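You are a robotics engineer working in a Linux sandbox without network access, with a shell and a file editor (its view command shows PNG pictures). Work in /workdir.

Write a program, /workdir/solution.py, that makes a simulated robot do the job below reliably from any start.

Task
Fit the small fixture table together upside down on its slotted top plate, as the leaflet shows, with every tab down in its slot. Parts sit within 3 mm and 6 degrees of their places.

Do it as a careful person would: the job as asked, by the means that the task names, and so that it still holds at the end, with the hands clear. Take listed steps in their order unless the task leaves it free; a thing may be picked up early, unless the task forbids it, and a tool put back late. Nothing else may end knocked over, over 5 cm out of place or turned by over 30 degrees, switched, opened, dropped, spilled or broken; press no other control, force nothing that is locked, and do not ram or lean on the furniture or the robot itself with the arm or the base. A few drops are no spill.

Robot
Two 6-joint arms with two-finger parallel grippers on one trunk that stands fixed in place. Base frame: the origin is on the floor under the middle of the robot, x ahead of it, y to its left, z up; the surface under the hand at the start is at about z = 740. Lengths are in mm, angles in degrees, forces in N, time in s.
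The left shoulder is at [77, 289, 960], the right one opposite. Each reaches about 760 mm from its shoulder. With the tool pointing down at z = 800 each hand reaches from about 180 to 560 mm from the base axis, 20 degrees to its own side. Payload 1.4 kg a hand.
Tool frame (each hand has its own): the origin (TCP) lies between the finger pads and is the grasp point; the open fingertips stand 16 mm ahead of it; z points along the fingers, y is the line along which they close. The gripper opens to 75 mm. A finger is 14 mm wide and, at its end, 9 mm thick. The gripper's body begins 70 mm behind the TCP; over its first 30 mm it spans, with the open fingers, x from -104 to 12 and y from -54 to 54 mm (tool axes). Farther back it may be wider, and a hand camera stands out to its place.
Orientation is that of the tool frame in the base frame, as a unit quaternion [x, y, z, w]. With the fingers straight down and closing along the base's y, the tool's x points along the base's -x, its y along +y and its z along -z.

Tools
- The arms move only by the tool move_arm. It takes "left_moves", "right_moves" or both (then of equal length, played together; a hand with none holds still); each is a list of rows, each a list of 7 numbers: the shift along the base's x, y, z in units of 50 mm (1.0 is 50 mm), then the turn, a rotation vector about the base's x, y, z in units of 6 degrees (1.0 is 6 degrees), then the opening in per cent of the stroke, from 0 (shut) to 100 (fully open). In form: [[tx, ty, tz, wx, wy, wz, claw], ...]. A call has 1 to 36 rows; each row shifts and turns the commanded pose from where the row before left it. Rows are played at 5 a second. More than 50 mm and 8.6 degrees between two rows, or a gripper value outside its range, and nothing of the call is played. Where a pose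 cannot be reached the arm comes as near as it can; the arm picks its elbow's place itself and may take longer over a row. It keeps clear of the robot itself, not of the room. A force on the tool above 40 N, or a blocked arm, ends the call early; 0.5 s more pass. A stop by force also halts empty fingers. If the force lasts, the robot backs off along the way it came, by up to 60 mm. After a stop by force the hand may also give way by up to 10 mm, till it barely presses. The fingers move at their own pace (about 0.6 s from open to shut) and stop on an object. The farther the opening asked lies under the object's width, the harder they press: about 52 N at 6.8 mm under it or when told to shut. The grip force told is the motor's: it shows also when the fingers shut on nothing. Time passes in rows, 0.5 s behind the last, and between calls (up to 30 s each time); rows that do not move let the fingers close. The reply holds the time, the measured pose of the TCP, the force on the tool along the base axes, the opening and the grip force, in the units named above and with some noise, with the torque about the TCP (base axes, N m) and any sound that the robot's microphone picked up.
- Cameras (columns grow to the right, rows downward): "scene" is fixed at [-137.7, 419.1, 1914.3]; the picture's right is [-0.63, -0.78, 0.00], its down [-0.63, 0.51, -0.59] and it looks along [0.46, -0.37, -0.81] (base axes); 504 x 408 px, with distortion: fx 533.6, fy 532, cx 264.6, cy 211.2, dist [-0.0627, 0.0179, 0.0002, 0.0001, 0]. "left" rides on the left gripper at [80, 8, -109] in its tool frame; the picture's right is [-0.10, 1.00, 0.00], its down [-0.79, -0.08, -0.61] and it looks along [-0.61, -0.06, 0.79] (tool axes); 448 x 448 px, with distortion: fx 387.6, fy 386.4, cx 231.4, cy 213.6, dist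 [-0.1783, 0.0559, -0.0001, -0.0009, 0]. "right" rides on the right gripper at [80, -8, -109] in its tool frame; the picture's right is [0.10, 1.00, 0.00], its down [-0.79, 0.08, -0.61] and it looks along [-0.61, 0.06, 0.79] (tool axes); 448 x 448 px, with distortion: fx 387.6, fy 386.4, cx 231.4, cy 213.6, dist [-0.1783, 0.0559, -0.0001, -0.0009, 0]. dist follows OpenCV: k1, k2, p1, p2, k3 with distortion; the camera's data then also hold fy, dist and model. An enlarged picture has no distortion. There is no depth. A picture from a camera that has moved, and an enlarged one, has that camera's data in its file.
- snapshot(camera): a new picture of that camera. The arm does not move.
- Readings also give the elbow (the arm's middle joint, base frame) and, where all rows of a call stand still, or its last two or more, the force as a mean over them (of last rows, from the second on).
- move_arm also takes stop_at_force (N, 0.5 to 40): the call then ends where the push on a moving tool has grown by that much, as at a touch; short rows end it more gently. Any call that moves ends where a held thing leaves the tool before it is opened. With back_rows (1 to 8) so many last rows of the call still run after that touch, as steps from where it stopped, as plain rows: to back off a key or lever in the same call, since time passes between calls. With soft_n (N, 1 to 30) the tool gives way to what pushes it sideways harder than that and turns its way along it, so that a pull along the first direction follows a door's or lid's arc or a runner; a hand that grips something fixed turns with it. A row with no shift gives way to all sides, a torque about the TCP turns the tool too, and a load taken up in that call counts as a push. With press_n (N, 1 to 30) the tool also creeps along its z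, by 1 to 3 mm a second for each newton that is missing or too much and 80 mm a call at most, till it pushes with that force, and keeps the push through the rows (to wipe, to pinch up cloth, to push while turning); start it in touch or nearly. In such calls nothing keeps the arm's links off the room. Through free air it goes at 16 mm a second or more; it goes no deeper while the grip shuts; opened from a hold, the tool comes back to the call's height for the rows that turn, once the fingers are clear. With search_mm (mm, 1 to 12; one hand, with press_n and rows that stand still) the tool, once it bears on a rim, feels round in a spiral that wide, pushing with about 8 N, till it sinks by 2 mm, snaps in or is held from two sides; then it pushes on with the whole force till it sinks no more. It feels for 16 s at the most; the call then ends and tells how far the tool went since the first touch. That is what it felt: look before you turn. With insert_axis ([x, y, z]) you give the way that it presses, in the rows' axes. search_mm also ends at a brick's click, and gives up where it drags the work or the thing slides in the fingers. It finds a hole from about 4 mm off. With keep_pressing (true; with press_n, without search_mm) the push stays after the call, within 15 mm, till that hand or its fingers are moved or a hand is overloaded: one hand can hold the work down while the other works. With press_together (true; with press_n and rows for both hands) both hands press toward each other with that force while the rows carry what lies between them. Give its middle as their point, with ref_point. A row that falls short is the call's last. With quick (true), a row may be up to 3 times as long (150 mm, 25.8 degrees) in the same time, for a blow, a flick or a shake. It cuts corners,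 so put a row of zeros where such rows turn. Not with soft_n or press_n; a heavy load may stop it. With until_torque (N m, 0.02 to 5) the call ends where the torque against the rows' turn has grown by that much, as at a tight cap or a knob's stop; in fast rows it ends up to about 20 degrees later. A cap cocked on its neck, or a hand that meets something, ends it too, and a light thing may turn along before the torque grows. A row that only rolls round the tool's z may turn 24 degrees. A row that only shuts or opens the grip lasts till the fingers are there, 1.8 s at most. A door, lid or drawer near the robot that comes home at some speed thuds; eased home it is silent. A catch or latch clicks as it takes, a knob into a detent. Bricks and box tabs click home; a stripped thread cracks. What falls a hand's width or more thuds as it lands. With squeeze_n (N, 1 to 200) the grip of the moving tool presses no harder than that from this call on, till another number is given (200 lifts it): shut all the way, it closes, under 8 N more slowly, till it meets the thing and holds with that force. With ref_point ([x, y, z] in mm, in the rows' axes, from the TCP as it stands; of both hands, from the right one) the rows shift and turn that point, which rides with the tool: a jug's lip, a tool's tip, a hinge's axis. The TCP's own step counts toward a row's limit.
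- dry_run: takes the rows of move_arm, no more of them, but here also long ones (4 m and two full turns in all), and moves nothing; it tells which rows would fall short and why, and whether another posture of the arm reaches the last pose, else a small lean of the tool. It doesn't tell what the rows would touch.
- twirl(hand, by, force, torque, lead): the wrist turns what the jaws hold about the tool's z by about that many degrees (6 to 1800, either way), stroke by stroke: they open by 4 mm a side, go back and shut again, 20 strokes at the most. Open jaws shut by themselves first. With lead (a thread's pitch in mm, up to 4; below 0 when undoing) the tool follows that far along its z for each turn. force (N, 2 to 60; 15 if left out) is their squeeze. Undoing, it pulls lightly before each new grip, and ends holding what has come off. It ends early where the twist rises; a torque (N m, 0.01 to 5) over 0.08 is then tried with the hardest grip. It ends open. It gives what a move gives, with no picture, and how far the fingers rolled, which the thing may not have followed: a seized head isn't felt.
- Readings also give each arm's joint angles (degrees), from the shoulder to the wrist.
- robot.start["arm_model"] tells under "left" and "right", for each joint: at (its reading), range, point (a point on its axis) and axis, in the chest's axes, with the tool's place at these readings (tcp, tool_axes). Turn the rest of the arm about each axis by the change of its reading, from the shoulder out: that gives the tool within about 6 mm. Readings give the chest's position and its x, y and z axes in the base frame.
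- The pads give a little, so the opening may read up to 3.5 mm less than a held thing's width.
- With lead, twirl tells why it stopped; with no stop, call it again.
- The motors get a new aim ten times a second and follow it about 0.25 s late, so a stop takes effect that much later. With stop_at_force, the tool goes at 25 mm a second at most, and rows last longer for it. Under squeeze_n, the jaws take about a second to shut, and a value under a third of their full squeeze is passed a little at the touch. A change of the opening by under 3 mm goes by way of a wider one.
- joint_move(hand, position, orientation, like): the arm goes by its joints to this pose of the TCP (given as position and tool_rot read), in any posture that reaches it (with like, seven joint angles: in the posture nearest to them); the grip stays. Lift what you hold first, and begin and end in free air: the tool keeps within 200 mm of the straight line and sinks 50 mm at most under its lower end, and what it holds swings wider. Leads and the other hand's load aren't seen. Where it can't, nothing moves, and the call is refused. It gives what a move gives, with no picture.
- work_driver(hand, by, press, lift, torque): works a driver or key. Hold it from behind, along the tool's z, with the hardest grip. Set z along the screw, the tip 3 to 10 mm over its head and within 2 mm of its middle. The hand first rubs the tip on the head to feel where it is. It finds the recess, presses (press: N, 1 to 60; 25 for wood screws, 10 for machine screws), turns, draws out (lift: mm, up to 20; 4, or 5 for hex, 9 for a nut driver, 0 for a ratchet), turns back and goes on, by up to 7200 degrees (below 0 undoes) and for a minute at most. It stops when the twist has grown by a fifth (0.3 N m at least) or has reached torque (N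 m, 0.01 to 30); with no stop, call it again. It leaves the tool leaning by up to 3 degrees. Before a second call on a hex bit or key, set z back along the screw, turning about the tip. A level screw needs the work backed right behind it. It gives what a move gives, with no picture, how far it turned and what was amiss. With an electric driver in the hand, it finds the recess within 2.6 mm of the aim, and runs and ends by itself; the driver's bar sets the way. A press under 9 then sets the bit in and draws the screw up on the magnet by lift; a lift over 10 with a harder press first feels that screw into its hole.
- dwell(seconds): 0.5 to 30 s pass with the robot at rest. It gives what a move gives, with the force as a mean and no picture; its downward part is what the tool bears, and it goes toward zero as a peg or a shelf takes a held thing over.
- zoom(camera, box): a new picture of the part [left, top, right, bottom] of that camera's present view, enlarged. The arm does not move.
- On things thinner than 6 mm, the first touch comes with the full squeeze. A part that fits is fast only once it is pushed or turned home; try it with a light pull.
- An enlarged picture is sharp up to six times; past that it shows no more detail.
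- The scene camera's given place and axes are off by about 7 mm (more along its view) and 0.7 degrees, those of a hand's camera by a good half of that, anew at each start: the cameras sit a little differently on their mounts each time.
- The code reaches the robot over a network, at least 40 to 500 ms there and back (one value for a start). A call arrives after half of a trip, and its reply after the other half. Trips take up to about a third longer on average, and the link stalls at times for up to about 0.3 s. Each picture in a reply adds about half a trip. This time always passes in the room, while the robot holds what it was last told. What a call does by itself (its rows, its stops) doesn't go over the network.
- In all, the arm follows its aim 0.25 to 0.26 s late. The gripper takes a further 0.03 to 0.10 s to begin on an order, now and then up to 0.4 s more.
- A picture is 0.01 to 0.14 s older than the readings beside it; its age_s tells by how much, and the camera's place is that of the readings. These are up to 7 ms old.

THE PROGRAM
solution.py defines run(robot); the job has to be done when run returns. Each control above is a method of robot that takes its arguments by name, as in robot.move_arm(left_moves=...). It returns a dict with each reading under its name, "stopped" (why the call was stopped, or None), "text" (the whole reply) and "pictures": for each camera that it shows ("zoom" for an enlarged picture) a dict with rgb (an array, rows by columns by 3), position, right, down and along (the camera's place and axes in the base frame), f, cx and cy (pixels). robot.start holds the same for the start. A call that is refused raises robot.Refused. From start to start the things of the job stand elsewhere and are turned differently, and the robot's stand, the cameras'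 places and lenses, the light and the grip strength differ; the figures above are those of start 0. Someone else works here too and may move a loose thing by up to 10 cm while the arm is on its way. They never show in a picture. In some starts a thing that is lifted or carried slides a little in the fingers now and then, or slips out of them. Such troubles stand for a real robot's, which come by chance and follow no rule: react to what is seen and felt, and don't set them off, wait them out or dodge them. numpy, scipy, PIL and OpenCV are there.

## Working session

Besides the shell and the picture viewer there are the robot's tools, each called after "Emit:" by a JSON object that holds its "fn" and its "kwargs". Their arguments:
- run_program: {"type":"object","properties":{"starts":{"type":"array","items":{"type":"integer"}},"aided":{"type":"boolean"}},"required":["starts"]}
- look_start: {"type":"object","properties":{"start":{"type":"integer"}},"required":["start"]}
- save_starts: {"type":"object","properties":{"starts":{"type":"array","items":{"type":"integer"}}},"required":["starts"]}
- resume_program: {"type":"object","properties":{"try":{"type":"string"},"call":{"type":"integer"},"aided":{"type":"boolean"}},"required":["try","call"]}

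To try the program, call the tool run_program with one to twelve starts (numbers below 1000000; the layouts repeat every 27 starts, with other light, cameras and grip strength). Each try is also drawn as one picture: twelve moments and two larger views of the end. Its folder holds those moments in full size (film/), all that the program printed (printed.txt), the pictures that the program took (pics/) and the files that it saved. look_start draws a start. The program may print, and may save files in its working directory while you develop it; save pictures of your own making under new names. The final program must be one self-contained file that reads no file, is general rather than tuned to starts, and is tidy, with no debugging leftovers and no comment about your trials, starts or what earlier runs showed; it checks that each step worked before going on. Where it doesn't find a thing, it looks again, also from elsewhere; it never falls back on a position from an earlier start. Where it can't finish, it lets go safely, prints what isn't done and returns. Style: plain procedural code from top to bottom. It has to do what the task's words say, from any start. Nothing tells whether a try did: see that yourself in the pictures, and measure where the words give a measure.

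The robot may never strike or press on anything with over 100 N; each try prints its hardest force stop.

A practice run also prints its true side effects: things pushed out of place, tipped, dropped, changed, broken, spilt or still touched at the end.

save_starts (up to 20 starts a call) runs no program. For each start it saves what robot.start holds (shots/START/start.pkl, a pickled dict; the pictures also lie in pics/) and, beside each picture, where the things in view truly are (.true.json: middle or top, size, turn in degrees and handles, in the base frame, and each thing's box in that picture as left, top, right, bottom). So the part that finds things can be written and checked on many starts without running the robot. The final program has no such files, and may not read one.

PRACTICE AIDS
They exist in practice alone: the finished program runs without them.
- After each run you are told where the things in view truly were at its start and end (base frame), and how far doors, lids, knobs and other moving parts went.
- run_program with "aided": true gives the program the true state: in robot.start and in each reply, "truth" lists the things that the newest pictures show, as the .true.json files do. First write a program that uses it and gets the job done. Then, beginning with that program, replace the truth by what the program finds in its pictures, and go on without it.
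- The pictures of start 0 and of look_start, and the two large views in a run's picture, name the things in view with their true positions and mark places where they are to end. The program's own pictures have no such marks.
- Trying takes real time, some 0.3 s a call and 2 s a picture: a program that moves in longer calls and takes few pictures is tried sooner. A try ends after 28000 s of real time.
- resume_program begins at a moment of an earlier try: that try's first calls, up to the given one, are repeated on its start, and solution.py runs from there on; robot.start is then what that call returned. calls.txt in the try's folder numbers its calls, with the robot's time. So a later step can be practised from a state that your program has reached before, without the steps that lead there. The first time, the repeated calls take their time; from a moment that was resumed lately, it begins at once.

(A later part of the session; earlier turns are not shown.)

```bash
cd /workdir; cat src/40_survey.py src/50_plan.py
```

```text
# ---------------------------------------------------------------- looking round
def within_reach(arm, T):
    """The tool pose T, drawn towards the arm as far as need be."""
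    back = shift(0, 0, 0, bearing(arm, T[:3, 3]))[:3, 0]
    for distance in range(0, 300, 15):
        if slack(arm, joints_for(arm, shift(*(-distance * back)) @ T)) > 5:
            return shift(*(-distance * back)) @ T
    return None


def fan_views(job, arm, second):
    """Pictures of all the bench that an arm reaches; the second round looks from other places."""
    take_turn(job, arm)
    arm["opening"] = WIDE_OPEN if second else 0.0
    views = [(heading, 160, 1040, 11) for heading in (20, 0, -20, -40, -60)]
    views += [(heading, 320, 1040, 14) for heading in (-30, -10, 10)]
    pics = []
    for heading, radius, z, tilt in views:
        travel(job, arm, fan_pose(arm, heading + 10 * second, radius, z, tilt))
        pics.append(look(job, arm))
    return pics


def sight_plate(job, arm, pic):
    """Notes where a picture shows the plate, if it does."""
    seen = find_plate(pic)
    if seen is None:
        return False
    if job["plate"] is None:
        job["plate"] = level(pic["camera"] @ seen, BENCH + PLATE[2])
    if (pic["camera"] @ seen)[:3, 0] @ job["plate"][:3, 0] < 0:
        seen = seen @ shift(0, 0, 0, 180)
    arm["sights"].append((pic["joints"], joint_load(arm, pic["joints"]), seen))
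    return True


def calibrate(job):
    """Fits the plate's place and both arms' errors to all sights of the plate."""
    def misses(x):
        plate, out = shift(x[0], x[1], BENCH + PLATE[2], x[2]), [x[3:]]
        for arm, errors in zip(job["arms"], x[3:].reshape(2, -1) * ERROR_SPREAD):
            mount = arm["mount"] @ turn(errors[16:])
            if arm["tips"] is not None:
                tips = carry(inv(mount), FINGERTIPS)
                out.append(np.ravel(tips[:, :2] / tips[:, 2:] - arm["tips"]) / 0.002)
            for q, load, seen in arm["sights"]:
                camera = model_pose(arm, q, load, errors) @ mount
                spread = np.array([0.5, 0.5, 0.7, 0.25, 0.25, 0.15]) * max(1, np.linalg.norm(seen[:3, 3]) / 280) ** 2
                out.append(twist(inv(plate) @ camera @ seen) / spread)
        return np.concatenate(out)
    first = np.r_[job["plate"][:2, 3], yaw_of(job["plate"]), np.ravel([arm["errors"] / ERROR_SPREAD for arm in job["arms"]])]
    x = least_squares(misses, first, method="lm", max_nfev=200).x
    job["plate"] = shift(x[0], x[1], BENCH + PLATE[2], x[2])
    for arm, errors in zip(job["arms"], x[3:].reshape(2, -1) * ERROR_SPREAD):
        arm["errors"] = errors


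def study_plate(job, arm):
    """Looks at the plate from several sides, to learn the arm's errors."""
    take_turn(job, arm)
    arm["opening"], pics = WIDE_OPEN, []
    for heading, back, z, tilt in ((0, 80, 920, 10), (0, 130, 885, 35), (-65, 50, 885, 12), (-30, 40, 885, 28),
                                   (30, 40, 885, 28), (65, 50, 885, 12)):
        middle = job["plate"][:3, 3]
        T = within_reach(arm, shift(*middle[:2], 0, bearing(arm, middle) + heading) @ tool_pose(-back, 0, z, 0, tilt))
        if T is not None:
            travel(job, arm, T)
            pics.append(look(job, arm))
            if sight_plate(job, arm, pics[-1]) and len(arm["sights"]) < 4:
                calibrate(job)
    if len(pics) > 2:
        arm["tips"] = find_fingertips(arm, pics)
    calibrate(job)


def bare_spots(job, pics):
    """Places on the bench around which some picture shows nothing but the bench's own colour."""
    step = 8
    cells = np.mgrid[150:720:step, -640:640:step].transpose(1, 2, 0)
    points = np.dstack([cells, np.full(cells.shape[:2], BENCH)])
    around = np.abs(carry(inv(job["plate"]), points)[..., :2]) - np.array(PLATE[:2]) / 2
    around = (around.max(2) > 12) & (around.max(2) < 60)
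    bare = np.zeros(cells.shape[:2], bool)
    for side in HANDS:
        views = []
        for pic in [pic for pic in pics if pic["side"] == side]:
            pixels = project(pic, carry(inv(pic["camera"]), points))
            red, green, blue = (np.log(sample(colour, pixels)) for colour in pic["colours"])
            views.append((np.dstack([red - green, blue - green, green / 7]), in_sight(pic, pixels)))
        known = np.vstack([tints[seen & around] for tints, seen in views] + [np.zeros((0, 3))])
        for tints, seen in views if len(known) else []:
            bare |= seen & (np.abs(tints - np.median(known, 0)) < 0.045).all(2)
    disc = cv2.getStructuringElement(cv2.MORPH_ELLIPSE, (11, 11))
    bare = cv2.erode(bare.astype(np.uint8), disc, borderValue=0) > 0
    return cells[::3, ::3][bare[::3, ::3]].astype(float)


def off_plate(job, T):
    return (np.abs(carry(inv(job["plate"]), T[:3, 3])[:2]) > np.array(PLATE[:2]) / 2 + 12).any()


def take_stock(job, pics):
    """Lists the loose parts that these pictures show; True if none is missing."""
    legs = [T for T in find_legs(pics) if off_plate(job, T)]
    sheets = find_sheets(pics, [box_of("leg", T) for T in legs] + fitted_boxes(job))
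    sheets = [sheet for sheet in sheets if off_plate(job, sheet["cross rib"][1])]
    kinds = [kind for kind in SHEETS for _ in free_seats(job, kind)]
    found = [("leg", T) for T in legs[:len(free_seats(job, "leg"))]] + sort_sheets(sheets, kinds)
    complete = len(found) == len(kinds) + len(free_seats(job, "leg"))
    job["loose"] = [part for part in job["loose"] if part["seat"] is not None]
    job["loose"] += [dict(kind=kind, pose=T, seat=None, relayed=False) for kind, T in found]
    for part in job["loose"]:
        if part["kind"] != "leg" and part["seat"] is None and all(
                gap([part["pose"][:3, 3]], [box_of("long rib", groove)]) > 15 for groove in job["grooves"]):
            job["grooves"].append(part["pose"])
    job["bare"] = bare_spots(job, pics)
    return complete


def survey(job):
    """Finds the plate and the loose parts, and on the first time the arms' errors."""
    pics = []
    for second in (False, True):
        for arm in sorted(job["arms"], key=lambda arm: arm["parked"]):
            views = fan_views(job, arm, second)
            pics += views
            if len(arm["sights"]) < 5:
                for pic in views:
                    sight_plate(job, arm, pic)
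                if job["plate"] is not None:
                    calibrate(job)
                    study_plate(job, arm)
        if all(len(arm["sights"]) >= 5 for arm in job["arms"]):
            for pic in pics:
                arm = job["arms"][HANDS.index(pic["side"])]
                pic["camera"] = true_pose(arm, pic["joints"]) @ true_mount(arm)
            if take_stock(job, pics) or second:
                return
    raise Mishap("the plate was not found")


def see_plate(job, arm):
    """Takes a picture and sets the plate, with what stands in it, where this arm now sees it."""
    pic = look(job, arm)
    eye, job["plate"] = pic["camera"][:3, 3], level(job["plate"], BENCH + PLATE[2])
    boxes = fitted_boxes(job) + [box_of(part["kind"], part["pose"]) for part in job["loose"]]
    if arm["held"]:
        boxes.append(box_of(arm["held"]["kind"], pic["camera"] @ arm["held"]["seen"]))
    model = moved(job["plate"], PLATE_MODEL)
    rows = [model[unblocked(model[:, :3], eye, boxes, 2.5)]]
    for i, (kind, seat) in enumerate(job["fitted"]):
        if kind != "leg":
            top = moved(job["plate"] @ seat, top_model(kind, 6))
            rows.append(top[unblocked(top[:, :3], eye, boxes[:i] + boxes[i + 1:], -0.3) & unblocked(top[:, :3] + [0, 0, 3], eye, boxes, 2)])
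    pivot = shift(*(pic["camera"] @ inv(true_mount(arm)))[:2, 3], BENCH + 25)
    model, prior = moved(inv(pivot), np.vstack(rows)), inv(pic["camera"]) @ pivot
    model = model[in_sight(pic, project(pic, carry(prior, model[:, :3])), -60)]
    for reach, turned in ((5, 0), (20, 6)):
        spans = [span(reach, 1 + reach // 20)] * 2 + [span(2, 2), [0], [0], span(turned, 1.5)]
        seen, share, count, doubt = refine(pic, search(pic, prior, model[::2], spans), model, prior,
                                           [reach, reach, 2, 0.25, 0.25, 0.5 + turned])
        if share > 0.6 and count > 30:
            job["plate"] = pic["camera"] @ seen @ inv(pivot) @ job["plate"]
            NOTE(job, "plate", pic, seen, model, "%.2f %d" % (share, count), twist(inv(prior) @ seen), doubt[:3])
            return pic
        NOTE(job, "plate?", pic, seen, model, "%.2f %d" % (share, count), twist(inv(prior) @ seen), doubt[:3])
    raise Mishap("the plate is not where it was")


# ---------------------------------------------------------------- planning
def seats_of(kind):
    """Where the parts of a kind belong, in the plate's frame."""
    if kind == "leg":
        return [shift(x, y, LEG_HIGH) for x in (-CELL_X, CELL_X) for y in (-CELL_Y, CELL_Y)]
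    return [shift(x, y, BODY, yaw) for x, y, yaw in SHEETS[kind]["places"]]


def free_seats(job, kind):
    taken = [seat for _, seat in job["fitted"]] + [part["seat"] for part in job["loose"] if part["seat"] is not None]
    return [seat for seat in seats_of(kind) if all(np.linalg.norm(seat[:3, 3] - other[:3, 3]) > 1 for other in taken)]


def fitted_boxes(job):
    return [box_of(kind, job["plate"] @ seat) for kind, seat in job["fitted"]]


def grip_pose(kind, grip):
    """The tool in the frame of a part, set off so that the slanted pads lie evenly over the place to hold."""
    tilt, back = grip
    if kind == "leg":
        return tool_pose(0.35 * tilt - 8, 0, -18, 0, tilt)
    return tool_pose(min(0.6 * tilt - 14, 3) - back, 0, -6.5, 0, tilt)


def width_of(kind):
    return LEG if kind == "leg" else THICK


def stance(job, arm, part, pose, grip, margin):
    """The best way for an arm to hold a part at a pose with this grip: its cost, the pose turned so
    that the hand faces along its x, and the loose legs that are in the way. margin is reach to spare."""
    kind, best = part["kind"], (np.inf, None, [])
    others = [other for other in job["loose"] if other is not part]
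    fixed = fitted_boxes(job) + [box_of(other["kind"], other["pose"]) for other in others if other["kind"] != "leg"]
    for yaw in range(0, 360, 90 if kind == "leg" else 180):
        A = pose @ shift(0, 0, 0, yaw)
        roll = abs((yaw_of(A) - bearing(arm, A[:3, 3]) + 180) % 360 - 180)
        beyond = shift(*carry(shift(0, 0, 0, bearing(arm, A[:3, 3])), [margin, 0, 50]))
        room = slack(arm, joints_for(arm, beyond @ A @ grip_pose(kind, grip))) if roll < 125 else -1
        if room < 0:
            continue
        hand = carry(A @ grip_pose(kind, grip), hand_points(width_of(kind) + 20))
        bulk = hand[np.linalg.norm(hand - A[:3, 3], axis=1) > 60]
        if gap(hand, fixed) < 2 or gap(bulk, fixed) < 7 or bulk[:, 2].min() < BENCH + 28:
            continue
        hand = np.vstack([hand, carry(A, part_points(kind))])
        gaps = [(gap(hand, [box_of("leg", leg["pose"])]), leg) for leg in others if leg["kind"] == "leg"]
        cost = 1.5 * max(0, 12 - room) + roll / 30 + sum(14 if d < 11 else max(0, 20 - d) for d, _ in gaps)
        if cost < best[0]:
            best = (cost, A, [leg for d, leg in gaps if d < 11])
    return best


def stances(job, part, pose, margin):
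    grips = GRIPS + LONG_GRIPS * part["kind"].startswith("long")
    return {(i, grip): stance(job, arm, part, pose, grip, margin) for i, arm in enumerate(job["arms"]) for grip in grips}


def best_move(job, part, takes, puts):
    """The best way to bring a part from one pose to another in one grip, from the stances at both."""
    costs = {(i, (tilt, back)): takes[i, (tilt, back)][0] + puts[i, (tilt, back)][0]
             + 0.3 * abs(tilt - 20) + 1.5 * max(0, tilt - 36) + back / 5 for i, (tilt, back) in takes}
    i, grip = key = min(costs, key=costs.get)
    return dict(cost=costs[key], part=part, arm=job["arms"][i], grip=grip, source=takes[key][1], goal=puts[key][1],
                blockers=takes[key][2] + puts[key][2], seat=None, onward=False)


def resting_places(job, part):
    """Where a part could be set down: a sheet in an empty groove, a leg on the bare bench, clear of the work."""
    if part["kind"] != "leg":
        return [pose for pose in job["grooves"]
                if all(np.abs(carry(inv(pose), other["pose"][:3, 3])[1]) > 15 for other in job["loose"] if other["kind"] != "leg")]
    boxes = [box_of(other["kind"], other["pose"]) for other in job["loose"] if other is not part]
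    boxes.append((job["plate"], np.array(PLATE) / 2))
    spots = [spot for spot in job["bare"] if gap([(*spot, BENCH + 20)], boxes) > 48]
    return [shift(*spot, BENCH + LEG_HIGH, 0) for spot in spots if np.linalg.norm(spot - part["pose"][:2, 3]) > 30]


def relay(job, part, takes, puts):
    """The first half of the best way to bring a part to a seat by way of another seat or a resting place."""
    places = [(pose, None) for pose in resting_places(job, part)]
    if part["kind"] != "leg":
        places += [(job["plate"] @ seat, seat) for seat in free_seats(job, part["kind"])]
    places.sort(key=lambda place: max(np.linalg.norm(place[0][:2, 3] - arm["points"][0][:2]) for arm in job["arms"]))
    best = dict(cost=np.inf)
    for pose, seat in places[:8]:
        there = stances(job, part, pose, 3 if seat is None else 10)
        first, second = best_move(job, part, takes, there), best_move(job, part, there, puts)
        if first["cost"] + second["cost"] + 22 < best["cost"]:
            best = dict(first, cost=first["cost"] + second["cost"] + 22, seat=seat, onward=True)
    return best


def clear_away(job, leg, move):
    """A move that takes a leg out of the way of the hand and the part in another move."""
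    takes, plate = stances(job, leg, leg["pose"], 0), job["plate"][:3, 3]
    hand = carry(grip_pose(move["part"]["kind"], move["grip"]), hand_points(WIDE_OPEN)[::5])
    swept = np.vstack([carry(move[end], hand) for end in ("source", "goal")])
    places = [pose for pose in resting_places(job, leg) if gap(swept, [box_of("leg", pose)]) > 35]
    racks = [box_of(part["kind"], part["pose"]) for part in job["loose"] if part["kind"] != "leg"]
    places.sort(key=lambda pose: np.linalg.norm(pose[:3, 3] - leg["pose"][:3, 3]) / 4
                - min(gap([pose[:3, 3]], racks + [(job["plate"], np.array(PLATE) / 2)]), 130))
    moves = [best_move(job, leg, takes, stances(job, leg, pose, 3)) for pose in places[:10]]
    return min(moves, key=lambda option: option["cost"], default=dict(cost=np.inf))


def next_move(job, kind):
    """What to move next so that a part of this kind gets into its seat."""
    parts, seats = [part for part in job["loose"] if part["kind"] == kind], free_seats(job, kind)
    if not parts:
        raise Mishap(f"no {kind} is to be seen")
    takes = [stances(job, part, part["pose"], 0) for part in parts]
    puts = [stances(job, parts[0], job["plate"] @ seat, 3 if kind == "cross rib" else 10) for seat in seats]
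    moves = [[dict(best_move(job, part, take, put), seat=seat) for seat, put in zip(seats, puts)] for part, take in zip(parts, takes)]
    costs = np.minimum([[move["cost"] for move in row] for row in moves], 100)
    pairs = list(zip(*linear_sum_assignment(costs)))
    if kind == "leg":
        pairs.sort(key=lambda pair: -(job["plate"] @ seats[pair[1]])[0, 3])
    else:
        pairs.sort(key=lambda pair: (parts[pair[0]]["seat"] is None, -costs[pair]))
    for i, j in pairs:
        move = moves[i][j]
        if move["cost"] > 24 and not parts[i]["relayed"]:
            move = min(move, relay(job, parts[i], takes[i], puts[j]), key=lambda option: option["cost"])
        for _ in range(3):
            if move["cost"] < np.inf and move["blockers"]:
                move = clear_away(job, move["blockers"][0], move)
        if move["cost"] < np.inf and not move["blockers"]:
            return move
    raise Mishap(f"no way was found to bring a {kind} to its seat")
```

```bash
cd /workdir; cat src/60_pick.py src/80_run.py
```

```text
# ---------------------------------------------------------------- taking and letting go
def face(pose, like, kind):
    """The pose of a part, turned by its symmetry to head as nearly as it can like another."""
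    part = 90 if kind == "leg" else 180
    return pose @ shift(0, 0, 0, part * round((yaw_of(like) - yaw_of(pose)) / part))


def go_to_view(job, arm, kind, pose, headings=(0,)):
    """Brings the open hand to where its camera sees the whole top of a part at this pose."""
    back, up = (35, 75) if kind == "leg" else (SHEETS[kind]["length"] / 2 - 12, 95)
    arm["opening"], pose = WIDE_OPEN, level(pose, pose[2, 3])
    for farther, tilt in ((0, 10), (30, 16), (65, 22), (100, 28)):
        views = [pose @ shift(0, 0, 0, heading) @ tool_pose(-back - farther, 0, up, 0, tilt) for heading in headings]
        T = max(views, key=lambda view: slack(arm, joints_for(arm, view)))
        if slack(arm, joints_for(arm, T)) > 4:
            return travel(job, arm, T)
    T = within_reach(arm, pose @ tool_pose(-back, 0, up, 0, 18))
    if T is None:
        raise Mishap(f"the {arm['side']} arm can't get a view of a {kind}")
    return travel(job, arm, T)


def find_in_seat(job, pic, kind, seat):
    """Where a picture shows a part that is in its seat or stands higher in it, or None."""
    T, model = job["plate"] @ seat, top_model(kind)
    model = model[unblocked(carry(T @ shift(0, 0, 2), model[:, :3]), pic["camera"][:3, 3], fitted_boxes(job))]
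    spread = [0.6, 0.6, 6, 0.3, 0.3, 0.3] if kind == "leg" else [0.3, 0.3, 6, 0.2, 4, 0.1]
    for heights, pitches in (([0], [0]), (span(6, 1) + 6, span(4, 1)), (span(12, 1) + 24, span(2, 1))):
        prior = inv(pic["camera"]) @ T @ shift(0, 0, np.mean(heights))
        prior = search(pic, prior, model, [[0], [0], heights - np.mean(heights), [0], [0] if kind == "leg" else pitches, [0]])
        seen, share, count, _ = refine(pic, prior, model, prior, spread, (2, 2, 2))
        NOTE(job, "seat", pic, seen, model, "%.2f %d" % (share, count), twist(inv(T) @ pic["camera"] @ seen))
        if share > 0.6 and count > 15:
            return pic["camera"] @ seen
    return None


def inspect(job, arm, part, expected):
    """Looks at a loose part from close by, and returns its pose."""
    kind = part["kind"]
    if part["seat"] is not None:
        go_to_view(job, arm, kind, expected, (-25, 25))
        pose = find_in_seat(job, see_plate(job, arm), kind, part["seat"])
        if pose is None:
            job["loose"] = [other for other in job["loose"] if other is not part]
            raise Mishap(f"a {kind} is not in its seat")
        part["pose"] = face(pose, expected, kind)
        return part["pose"]
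    go_to_view(job, arm, kind, expected)
    pic = look(job, arm)
    others = [box_of(other["kind"], other["pose"]) for other in job["loose"] if other is not part] + fitted_boxes(job)
    if kind == "leg":
        pose = next((face(T, expected, kind) for T in find_legs([pic]) if np.linalg.norm(T[:3, 3] - expected[:3, 3]) < 15), None)
    else:
        pose = place_sheet(pic, kind, expected, others)
    if pose is None:
        raise Mishap(f"a {kind} is not where it was seen")
    fit, share = fit_top(pic, kind, pose, 3, others)
    part["pose"] = fit if share > 0.5 else pose
    NOTE(job, "inspect", pic, inv(pic["camera"]) @ part["pose"], top_model(part["kind"]), part["kind"], "%.2f" % share, twist(inv(expected) @ pose), twist(inv(pose) @ part["pose"]))
    return part["pose"]


def held_model(kind):
    """The edges by which a part is seen in the hand."""
    if kind != "leg":
        return top_model(kind, 3)
    edge, low = LEG / 2, -LEG_HIGH
    return np.vstack([top_model(kind), line((-edge, -12, low), (-edge, 12, low), (0, 0, -1), 2)])


def see_held(job, arm, pic, may_have_slid=True):
    """Corrects, from a picture, where the held part sits before the camera."""
    held, model = arm["held"], held_model(arm["held"]["kind"])
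    pic = dict(pic, hidden=np.arange(448)[:, None] + np.zeros(448) > 345)
    if held["kind"] == "leg":
        spans, spread = [span(3, 0.5), span(1, 0.5), span(10, 0.5), [0], [0], [0]], [2, 1, 5, 0.2, 1, 0.3]
    else:
        spans, spread = [[0], span(2.5, 0.25), [0], [0], [0], span(1, 0.5)], [0.1, 1, 0.1, 0.1, 0.1, 0.4]
    seen, share, count, _ = refine(pic, search(pic, held["seen"], model, spans), model, held["seen"], spread, (3, 2, 2))
    NOTE(job, "held", pic, seen, model, "%.2f %d" % (share, count), twist(inv(held["seen"]) @ seen))
    if held["kind"] != "leg":
        fits = [refine(pic, held["seen"] @ shift(0, 0, z), model, held["seen"], [0.2, 0.5, 8, 0.1, 0.3, 0.2], (3, 2, 2)) for z in (0, -3, -6, -9, -12, 3)]
        best = max(fits, key=lambda fit: fit[2])
        NOTE(job, "   slid", None, None, None, "%.2f %d" % best[1:3], twist(inv(held["seen"]) @ best[0]))
        if may_have_slid and best[2] > count + 8 and abs(twist(inv(held["seen"]) @ best[0])[2]) > 2.5:
            seen, share = best[:2]
            NOTE(job, "SLID", pic, seen, model)
    if share > 0.4:
        held["seen"] = seen


def holds(job, arm, kind):
    return width_of(kind) - 4 < opening_now(job, arm) < width_of(kind) + 2.5


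def pick(job, arm, part, pose, grip):
    """Takes a part in the hand that has just been seen at this pose."""
    kind, grip = part["kind"], grip_pose(part["kind"], grip)
    arm["opening"] = width_of(kind) + 20
    T = pose @ grip
    travel(job, arm, shift(0, 0, 44 if kind == "leg" else 32) @ T)
    steer(job, arm, [(aim_for(arm, shift(0, 0, 30) @ T), 2), (aim_for(arm, shift(0, 0, 2) @ T), 4)], rest=1)
    NOTE(job, "above", None, None, None, step_between(T, where(job, arm)))
    if np.abs(step_between(T, where(job, arm))[:3]).max() > 9:
        raise Mishap(f"the fingers did not get down over a {kind}")
    settle(job, arm, shift(0, 0, 2) @ T)
    steer(job, arm, [(aim_for(arm, T), 1)])
    set_claw(job, arm, 0.0)
    if not holds(job, arm, kind):
        raise Mishap(f"the fingers closed on no {kind}")
    pic = look(job, arm)
    off = twist(grip @ inv(pic["camera"] @ inv(true_mount(arm))) @ pose)
    NOTE(job, "grasp", None, None, None, off, opening_now(job, arm))
    arm["held"] = dict(kind=kind, part=part, seen=inv(grip @ true_mount(arm)) @ turn(off * [1, 0, 1, 0, 1, 0]), source=pose)
    see_held(job, arm, pic, False)
    job["loose"] = [other for other in job["loose"] if other is not part]


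def let_go(job, arm):
    """Takes the load off the joints, opens the fingers a little and lifts the hand clear."""
    kind, arm["held"] = arm["held"]["kind"], None
    q = joints_now(job, arm)
    T = true_pose(arm, q)
    steer(job, arm, [(q, 2)])
    set_claw(job, arm, width_of(kind) + 12)
    steer(job, arm, [(aim_for(arm, shift(0, 0, height) @ T), 2) for height in (12, 26, 40)])


# ---------------------------------------------------------------- the job
def carry_out(job, move):
    """Does one move: takes the part, brings it to its seat or resting place, lets go and checks it."""
    arm, part, seat, goal = move["arm"], move["part"], move["seat"], move["goal"]
    NOTE(job, "MOVE", None, None, None, part["kind"], arm["side"], move["grip"], move["source"][:2, 3], move["goal"][:2, 3], "seat" * (seat is not None), "onward" * move["onward"])
    take_turn(job, arm)
    pose, kind = inspect(job, arm, part, move["source"]), part["kind"]
    for _ in range(3):
        pick(job, arm, part, pose, move["grip"])
        if seat is None:
            set_down(job, arm, goal)
        else:
            fit_in(job, arm, seat, goal)
        part.update(pose=level(where(job, arm) @ in_hand(arm), goal[2, 3]), seat=seat, relayed=part["relayed"] or move["onward"])
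        job["loose"].append(part)
        let_go(job, arm)
        if seat is None or move["onward"]:
            return
        pose = inspect(job, arm, part, face(job["plate"] @ seat, goal, kind))
        if height_of(kind, offset_of(kind, pose, face(job["plate"] @ seat, goal, kind))) < 2.5:
            job["loose"] = [other for other in job["loose"] if other is not part]
            job["fitted"].append((kind, seat))
            return
    raise Mishap(f"a {kind} does not stay down in its seat")


def assemble(job):
    for kind in [*SHEETS, "leg"]:
        while sum(what == kind for what, _ in job["fitted"]) < len(seats_of(kind)):
            carry_out(job, next_move(job, kind))


def new_job(robot):
    return dict(robot=robot, reply=robot.start, arms=[make_arm(robot.start, side) for side in HANDS],
                plate=None, loose=[], fitted=[], grooves=[], bare=[])
```

```bash
cd /workdir; cat src/70_fit.py
```

```text
# ---------------------------------------------------------------- fitting
# A held part is steered by its foot, the middle of its lower edge, relative to where the foot is to end:
# along x, across y, up z, and the turns about these: lean, pitch and yaw.
HOME, FREE = (0, 0, 0, 0, 0, 0), (0, 0, 0, 0)


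def foot_of(kind):
    return shift(0, 0, -LEG_HIGH if kind == "leg" else -BODY - TAB)


def tool_for(arm, goal, offset):
    """The tool's pose for this offset of the held part, with less of its turns where the reach ends."""
    foot = foot_of(arm["held"]["kind"])
    for share in (1, 0.7, 0.4, 0):
        T = goal @ foot @ turn(np.repeat([1, share], 3) * offset) @ inv(foot) @ inv(in_hand(arm))
        if slack(arm, joints_for(arm, T)) > -2:
            break
    return T


def offset_of(kind, pose, goal):
    return twist(inv(goal @ foot_of(kind)) @ pose @ foot_of(kind))


def offset_now(job, arm, goal):
    return offset_of(arm["held"]["kind"], where(job, arm) @ in_hand(arm), goal)


def feel(job, arm, goal, *steps):
    """Moves the held part's foot by steps of (offset, push along x, y, z and torque about z, rows).

    Returns the offset at which it has come to rest."""
    at = foot_of(arm["held"]["kind"])[:3, 3]
    steer(job, arm, [(aim_for(arm, tool_for(arm, goal, offset), force=goal[:3, :3] @ push[:3], at=at,
                              torque=(0, 0, push[3])), rows) for offset, push, rows in steps])
    NOTE(job, "  feel", None, None, None, np.array(steps[-1][0], float), "->", offset_now(job, arm, goal))
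    if not holds(job, arm, arm["held"]["kind"]):
        raise Mishap(f"a {arm['held']['kind']} has slipped out of the fingers")
    return offset_now(job, arm, goal)


def hover(job, arm, goal, offset):
    """Brings the held part to rest at an offset in free air, and takes out what the arm lags."""
    feel(job, arm, goal, (offset, FREE, 3), (offset, FREE, 1))
    settle(job, arm, tool_for(arm, goal, offset))


def wiggle(job, arm, goal, at, strength, lean=1.0):
    """Presses the held part down while pushing it to all sides in turn; at is where it rests."""
    steps = []
    for i in range(12):
        c, s, slow = np.cos(np.pi * i / 3), np.sin(np.pi * i / 3), np.sin(np.pi * i / 6)
        offset = (0, 0, max(at[2] - 4 - i, 0), lean * np.cos(np.pi * i / 6), lean * slow * 0.6, 0)
        steps.append((offset, (strength * c, strength * s, -1.5 - strength, 0.08 * strength * slow), 1))
    return feel(job, arm, goal, *steps, (steps[-1][0][:3] + (0, 0, 0), (0, 0, -2 - strength, 0), 2))


def height_of(kind, at):
    """How far the higher tab, or the foot, of a part at this offset is from being all the way down."""
    return at[2] + (0 if kind == "leg" else SHEETS[kind]["tab_at"]) * abs(np.sin(np.radians(at[4])))


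def slide_into_slots(job, arm, goal, attempt):
    """Lands a sheet askew beside its slots and drags it till first the low tab drops in and then the other."""
    kind = arm["held"]["kind"]
    sheet, end = SHEETS[kind], (1, -1, -1, 1)[attempt % 4]
    pitch, turning = end * (2.2 if kind.startswith("long") else 3.5), 0.1 + sheet["tab_at"] / 260
    if kind == "long rib":
        way = np.sign(goal[:2, 1] @ (goal[:2, 3] - arm["points"][0][:2])) * (-1) ** attempt
        start = np.array([-3.5 * end, -3.5 * way, 16, -3.5 * way, pitch, 0])
        hover(job, arm, goal, start + [0, 0, 3, 0, 0, 0])
        at = feel(job, arm, goal, (start, FREE, 1), (start - [0, 0, 9, 0, 0, 0], (0, 0, -3, 0), 5))
    else:
        way = np.sign(goal[:2, 1] @ (goal[:2, 3] - job["plate"][:2, 3]))
        start = np.array([-3.5 * end, 0, 16, -3.5 * way, pitch, 0])
        hover(job, arm, goal, start + [0, 6 * way, 6, 0, 0, 0])
        at = feel(job, arm, goal, (start + [0, 0, 4, 0, 0, 0], (0, -1.2 * way, 0, 0), 4),
                  (start - [0, 0, 9, 0, 0, 0], (0, -1.2 * way, -3, 0), 5))
    too_high = at[2] - TAB + 0.3 - (sheet["tab_at"] + sheet["tab"] / 2) * abs(np.sin(np.radians(at[4])))
    if too_high > 16:
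        return
    goal, lean = goal @ shift(0, 0, max(too_high, -3)), -3.5 * way
    x, y = np.clip(start[:2] - at[:2], -3, 3) * [1, kind == "long rib"]
    feel(job, arm, goal, ((x - 3.5 * end, y + 4 * way, 5, lean, pitch, 0), (0, 0.5 * way, -3, 0), 7),
         ((x + 2.5 * end, y + 3 * way, 3, 0.7 * lean, pitch, 0), (1.4 * end, 0.5 * way, -4, 0), 6))
    swing = 0.6 * lean if kind == "long rib" else 0
    at = feel(job, arm, goal, ((0, 0, 2, -swing / 2, 0.7 * pitch, 0), (0, 0, -4, 0), 3),
              ((0, 0, 1, -swing, -0.5 * end, 0), (0, 0, -4, 0), 3),
              ((0, 0, 1, -swing, -0.5 * end, 0), (0, -1.5 * way, -4, turning * end * way), 6))
    if height_of(kind, at) > 2:
        feel(job, arm, goal, ((0, 0, 1, 0.6 * lean, 0, 0), (0, 1.5 * way, -4, -turning * end * way), 8))
    at = feel(job, arm, goal, (HOME, (0, 0, -5, 0), 4))
    for strength in (2.0, 2.6):
        if 2 < height_of(kind, at) < 8:
            at = wiggle(job, arm, goal, at, strength, 2)


def sink(job, arm, goal, at):
    """Works a part that has found its way in as far down as it goes."""
    strength = 1.5
    for _ in range(9):
        if height_of(arm["held"]["kind"], at) < 1.5 or strength > 3.6:
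            break
        before, at = at, wiggle(job, arm, goal, at, strength)
        strength += 0.5 * (at[2] > before[2] - 3)
    feel(job, arm, goal, (HOME, (0, 0, -5, 0), 3))


def drop_into_notches(job, arm, goal, attempt):
    """Lowers a cross rib into the notches of the long ribs and on into its slots."""
    hover(job, arm, goal, (0, 0, BODY + 9, 0, 0, 0))
    at = feel(job, arm, goal, ((0, 0, BODY + 6, 0, 0, 0), FREE, 1), ((0, 0, BODY - 6, 0, 0, 0), (0, 0, -2.5, 0), 6))
    sink(job, arm, goal, at)


def drop_into_cell(job, arm, goal, attempt):
    """Dips one corner of a leg into its cell, pushes it into a corner of the cell and stands it up."""
    x, y = np.sign(carry(inv(goal), job["plate"][:3, 3])[:2]) * (-1 if attempt % 3 < 2 else 1)
    start = np.array([-3.5 * x, -3.5 * y, BODY + 10, -4 * y, 4 * x, 0])
    hover(job, arm, goal, start + [0, 0, 2, 0, 0, 0])
    feel(job, arm, goal, (start, FREE, 1), (start - [0, 0, 11, 0, 0, 0], (0, 0, -2.5, 0), 5))
    corner = np.array([2 * x, 2 * y, BODY - 3, -4 * y, 4 * x, 0])
    feel(job, arm, goal, (corner, (1.2 * x, 1.2 * y, -3, 0), 7))
    sink(job, arm, goal, feel(job, arm, goal, (corner * [0.5, 0.5, 0.8, 0, 0, 0], (x, y, -3, 0), 5)))


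def see_seat(job, arm, seat, like):
    """Looks at the plate and the held part. Returns the seat's pose, and the part's offset from it."""
    pic, held = see_plate(job, arm), arm["held"]
    see_held(job, arm, pic)
    goal = face(job["plate"] @ seat, like, held["kind"])
    NOTE(job, "  SEEN", None, None, None, offset_of(held["kind"], pic["camera"] @ held["seen"], goal))
    return goal, offset_of(held["kind"], pic["camera"] @ held["seen"], goal)


def fit_in(job, arm, seat, goal):
    """Brings the held part into a seat of the plate; goal is that seat as the hand is to face it."""
    kind = arm["held"]["kind"]
    method = {"leg": drop_into_cell, "cross rib": drop_into_notches}.get(kind, slide_into_slots)
    outside = 6 * np.sign(goal[:2, 1] @ (goal[:2, 3] - job["plate"][:2, 3])) * kind.endswith("apron")
    above = (0, outside, BODY + 20, 0, 0, 0)
    travel(job, arm, tool_for(arm, goal, above))
    for attempt in range(6):
        goal, _ = see_seat(job, arm, seat, goal)
        if method is slide_into_slots:
            feel(job, arm, goal, (above, FREE, 1))
        method(job, arm, goal, attempt)
        goal, at = see_seat(job, arm, seat, goal)
        if height_of(kind, at) < (2.8 if method is slide_into_slots else 10) and np.abs(at[:2]).max() < 4:
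            return
        at[3:] = 0
        feel(job, arm, goal, (at, FREE, 2), (at + [0, 0, 12, 0, 0, 0], FREE, 3), (above, FREE, 5), (above, FREE, 1))
    raise Mishap(f"a {kind} does not go into its seat")


def set_down(job, arm, goal):
    """Stands the held part on the bench or in a groove of a rack."""
    kind = arm["held"]["kind"]
    travel(job, arm, tool_for(arm, goal, (0, 0, 20 if kind == "leg" else 32, 0, 0, 0)))
    if kind == "leg":
        feel(job, arm, goal, ((0, 0, 12, 0, 0, 0), FREE, 2), (HOME, (0, 0, -2.5, 0), 5))
        return
    at = feel(job, arm, goal, ((0, 0, 24, 0, 0, 0), FREE, 2), ((0, 0, 8, 0, 0, 0), (0, 0, -2, 0), 6))
    for way in (1, -1, 1.6, -1.6):
        if at[2] > 10:
            at = feel(job, arm, goal, ((0, 3 * way, 11, -2 * way, 0, 0), (0, way, -2.5, 0), 6))
    at = feel(job, arm, goal, ((0, at[1], 0, 0, 0, 0), (0, 0, -3, 0), 4))
    if at[2] > 11:
        at = wiggle(job, arm, goal, at, 2)
    if at[2] > 11:
        raise Mishap(f"a {kind} does not go into a groove")
```

```bash
cd /workdir; for s in 3 0 9; do echo == $s; tail -22 runs/027_start$s/log.txt | cut -c1-170; done
```

```text
== 3
[('leg', array([292.,  41.])), ('leg', array([371., -60.])), ('leg', array([309., 102.])), ('leg', array([ 372., -117.])), ('cross rib', array([ 497., -115.])), ('cross r
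---- call 58
 115.1 MOVE  long rib left (20, 0.0) [455.6 358.5] [480.5 110.6] seat 
 142.9 inspect #28 long rib 0.93 [ 0. -1.  0.  0.  0.  0.] [ 1.1  0.3  0.5 -0.   0.  -0.1]
 147.9 above  [ 0.8 -0.5  2.2 -0.1  0.3 -0.2]
 149.8 grasp  [-0.8  0.4  0.4 -0.1 -0.   0.2] 4.5
 149.8 held #29 0.73 85 [ 0.  -0.2  0.1 -0.  -0.   0.1]
 149.8    slid  0.74 86 [-0.1 -0.4 -1.5 -0.   0.   0. ]
MISHAP the left arm was stopped: stopped in row 10 (left hand): the held thing left the tool; the commanded pose is now the measured one
== 0
 173.8    slid  0.71 102 [ 0.  -0.2 -0.3  0.  -0.  -0. ]
 173.8   SEEN  [-4.5 -0.9 58.3  0.3  0.1  0.1]
 175.4   feel  [ 0.   0.  55.5  0.   0.   0. ] -> [-1.8 -1.2 51.6 -0.2  0.2 -0.1]
 177.0   feel  [-3.5 -3.5 19.  -3.5  2.2  0. ] -> [-2.5 -0.5 23.9 -2.7  1.9 -0.1]
 179.1   feel  [-3.5 -3.5  7.  -3.5  2.2  0. ] -> [-3.8 -3.9  7.5 -3.4  2.  -0.1]
 182.6   feel  [ 2.8  3.4  3.  -2.4  2.2  0. ] -> [-0.5  3.6  2.4 -2.5  1.6 -0.1]
 185.8   feel  [ 0.   0.   1.   2.1 -0.5  0. ] -> [-5.  -2.2 -0.4  1.4  0.8  0.5]
 187.4   feel  [0. 0. 0. 0. 0. 0.] -> [-4.4 -1.6 -0.9  0.1  1.   0.3]
 187.4 plate #31 0.82 225 [-1.   0.5 -1.4  0.1 -0.  -0. ] [0.1 0.2 0.1]
 187.4 held #31 0.72 103 [-0.  -0.4  0.   0.  -0.1 -0.3]
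 187.4    slid  0.74 107 [ 0.  -0.3  0.3  0.  -0.4 -0.3]
 187.4   SEEN  [-3.1 -0.4  0.7  0.1  0.8 -0. ]
 196.5 plate #32 0.95 291 [ 1.   1.4 -0.1  0.1 -0.1 -0. ] [0.1 0.1 0.3]
 196.5 seat #32 0.99 113 [ 0.2 -0.2  0.3  0.  -0.1  0.1]
---- call 80
 196.5 MOVE  long rib left (20, 0.0) [519.7 242.7] [463.1  -5.4] seat 
 201.8 inspect #33 long rib 0.96 [2.  1.  0.  0.  0.  0.9] [ 0.7  0.3  0.3 -0.   0.1  0. ]
 207.6 above  [ 0.7 -0.3  3.  -0.3 -0.2  0.3]
 209.7 grasp  [-0.8 -0.1 -0.4 -0.1  0.2 -0. ] 4.2
 209.7 held #34 0.84 101 [-0.  -0.1 -0.  -0.   0.  -0.1]
 209.7    slid  0.85 102 [-0.  -0.1 -0.1 -0.   0.2 -0.1]
MISHAP the left arm was stopped: stopped in row 10 (left hand): the held thing left the tool; the commanded pose is now the measured one
== 9
 173.1    slid  0.82 98 [-0.1 -0.8 -4.4 -0.   0.  -0.1]
 173.1   SEEN  [-4.7  0.6 56.2  0.3  0.4  0.5]
 174.7   feel  [ 0.   0.  55.5  0.   0.   0. ] -> [-2.3 -0.4 56.   0.2 -0.   0.3]
 176.3   feel  [-3.5 -3.5 19.  -3.5  2.2  0. ] -> [-3.9 -3.9 20.1 -3.2  1.9  0.1]
 178.4   feel  [-3.5 -3.5  7.  -3.5  2.2  0. ] -> [-4.  -4.3  7.4 -3.7  2.1  0.1]
 181.9   feel  [ 3.   3.8  3.  -2.4  2.2  0. ] -> [ 0.3 -1.2  2.8 -3.9  1.8 -0.1]
 185.2   feel  [ 0.   0.   1.   2.1 -0.5  0. ] -> [-1.3 -1.8 -0.1  1.6 -0.   0.3]
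 187.0   feel  [0. 0. 0. 0. 0. 0.] -> [-1.  -1.   0.  -0.3  0.2  0.1]
 187.0 plate #31 0.99 202 [-0.3 -0.3 -1.   0.1  0.2 -0.1] [0.1 0.1 0.1]
 187.0 held #31 0.83 100 [ 0.   0.   0.   0.   0.  -0.2]
 187.0    slid  0.83 100 [ 0.1  0.   0.   0.   0.  -0.2]
 187.0   SEEN  [-0.5 -0.1  0.6 -0.3 -0.1  0.1]
 195.9 plate #32 1.00 300 [ 1.7  2.8  0.2  0.1 -0.   0.3] [0.1 0.1 0.2]
 195.9 seat #32 1.00 114 [-0.1  0.   0.5 -0.   0.   0. ]
---- call 80
 195.9 MOVE  long rib left (20, 0.0) [506.6 312.5] [458.1  64.4] seat 
 202.4 inspect #33 long rib 0.85 [1.  1.  0.  0.  0.  0.6] [ 0.6  0.2  1.4 -0.  -0.   0.1]
 208.2 above  [ 0.9  0.7  2.9  0.2 -0.2  0.1]
 210.6 grasp  [-0.1  1.   0.7  0.4  0.2  0. ] 4.5
 210.6 held #34 0.87 103 [ 0.   0.2  0.  -0.   0.  -0.2]
 210.6    slid  0.87 103 [-0.   0.2  0.1 -0.   0.1 -0.2]
MISHAP the left arm was stopped: stopped in row 9 (left hand): the held thing left the tool; the commanded pose is now the measured one
```

```bash
cd /workdir; tail -22 runs/027_start22/log.txt | cut -c1-170; grep -n "SLID" runs/027*/log.txt | cut -c1-150; for s in 3 0 9; do tail -5 runs/027_start$s/calls.txt | cut -c1-400; done
```

```text
 818.3 held #92 0.66 71 [-0.2  0.1  0.  -0.  -0.1 -0.1]
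 818.3   SEEN  [ 0.2 -2.7 58.7 -0.7  0.1 -0.6]
 820.5   feel  [-3.5 -3.5 47.5 -4.   4.   0. ] -> [-2.3 -3.4 48.  -3.6  3.4  0. ]
 822.5   feel  [-3.5 -3.5 34.5 -4.   4.   0. ] -> [-6.4 -4.1 35.5 -4.   4.6 -0.1]
 824.6   feel  [ 2.   2.  32.5 -4.   4.   0. ] -> [ 0.9  3.8 24.  -3.5  4.5  0.4]
 826.4   feel  [ 1.  1. 26. -0.  0.  0.] -> [ 1.9  2.1 13.5 -0.6  0.7  0.1]
 830.3   feel  [0. 0. 0. 0. 0. 0.] -> [ 0.1 -0.7 -0.6 -0.1  0.5 -0.2]
 831.7   feel  [0. 0. 0. 0. 0. 0.] -> [-0.2 -1.3 -0.8 -0.5  0.4  0. ]
 831.7 plate #93 0.87 98 [-1.3  0.4 -1.1  0.3 -0.1  0.3] [0.2 0.1 0.2]
 831.7 held #93 0.58 63 [-0.1  0.   0.1  0.  -0.  -0.1]
 831.7   SEEN  [ 1.3 -1.6 -1.2 -0.5  0.4 -0.4]
 839.1 plate #94 0.91 308 [ 1.7  0.4  0.4  0.2 -0.1 -0.2] [0.1 0.1 0.3]
 839.1 seat #94 1.00 96 [-0.3  0.6 -0.5 -0.  -0.2 -0. ]
---- call 360
 839.1 MOVE  leg right (42, 0.0) [610.6 -18.1] [541.4   9.1] seat 
 854.6 inspect #95 leg 0.75 [ 0.1  0.7  0.   0.   0.  -1.3] [ 0.1  0.  -1.4 -0.   0.   0.1]
 860.5 above  [ 0.9  0.8  3.1  0.1 -0.2  0. ]
 862.6 grasp  [-1.5  0.3  0.2 -0.1  0.3 -0.1] 31.2
 862.6 held #96 0.84 81 [ 0.5 -0.7  1.1 -0.2  0.5 -0. ]
 867.6 plate? #97 0.93 26 [ 1.2 -7.4 -0.1  0.  -0.  -0.1] [2.  1.1 1.7]
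 867.6 plate? #97 0.93 26 [ 0.7 -7.7  0.3  0.  -0.  -0.2] [2.2 1.2 1.8]
MISHAP the plate is not where it was
runs/027_start20/log.txt:22: 186.7 SLID #31
runs/027_start20/log.txt:66: 309.3 SLID #42
runs/027_start20/log.txt:88: 349.9 SLID #47
runs/027_start20/log.txt:131: 423.8 SLID #57
runs/027_start20/log.txt:223: 623.4 SLID #76
runs/027_start22/log.txt:143: 448.6 SLID #57
runs/027_start22/log.txt:165: 491.5 SLID #62
runs/027_start22/log.txt:176: 505.5 SLID #63
runs/027_start22/log.txt:266: 667.4 SLID #78
runs/027_start22/log.txt:289: 714.0 SLID #82
runs/027_start22/log.txt:313: 760.9 SLID #87
runs/027_start5/log.txt:58: 240.1 SLID #40
runs/027_start5/log.txt:81: 283.7 SLID #45
runs/027_start5/log.txt:103: 318.9 SLID #50
runs/027_start5/log.txt:126: 357.2 SLID #55
runs/027_start5/log.txt:262: 596.5 SLID #77
runs/027_start5/log.txt:275: 627.1 SLID #80
runs/027_start5/log.txt:309: 683.6 SLID #86
63 147.9 s move_arm
64 148.7 s move_arm
65 149.8 s move_arm
66 149.9 s snapshot
67 152.7 s move_arm
84 207.6 s move_arm
85 208.6 s move_arm
86 209.7 s move_arm
87 210.0 s snapshot
88 213.2 s move_arm
84 208.2 s move_arm
85 209.3 s move_arm
86 210.6 s move_arm
87 210.9 s snapshot
88 213.9 s move_arm
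```

```bash
cd /workdir; ls runs/027_start3 runs/027_start3/film runs/027_start3/pics | head -80; cat runs/027_start3/printed.txt | tail
```

```text
runs/027_start3:
calls.txt
film
film.png
log.pkl
log.txt
pics
printed.txt
solution.py
state.pkl
states

runs/027_start3/film:
00_0s.png
01_6s.png
02_18s.png
03_38s.png
04_46s.png
05_64s.png
06_71s.png
07_96s.png
08_104s.png
09_112s.png
10_149s.png
11_153s.png

runs/027_start3/pics:
000_left.json
000_left.png
000_right.json
000_right.png
000_scene.json
000_scene.png
004_left.json
004_left.png
006_left.json
006_left.png
008_left.json
008_left.png
011_left.json
011_left.png
013_left.json
013_left.png
016_left.json
016_left.png
018_left.json
018_left.png
020_left.json
020_left.png
023_left.json
023_left.png
025_left.json
025_left.png
028_left.json
028_left.png
030_left.json
030_left.png
033_left.json
033_left.png
035_left.json
035_left.png
039_right.json
039_right.png
041_right.json
041_right.png
044_right.json
044_right.png
046_right.json
046_right.png
048_right.json
048_right.png
051_right.json
051_right.png
053_right.json
053_right.png
055_right.json
055_right.png
058_right.json
058_right.png
060_right.json
MISHAP the left arm was stopped: stopped in row 10 (left hand): the held thing left the tool; the commanded pose is now the measured one 152.7
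```

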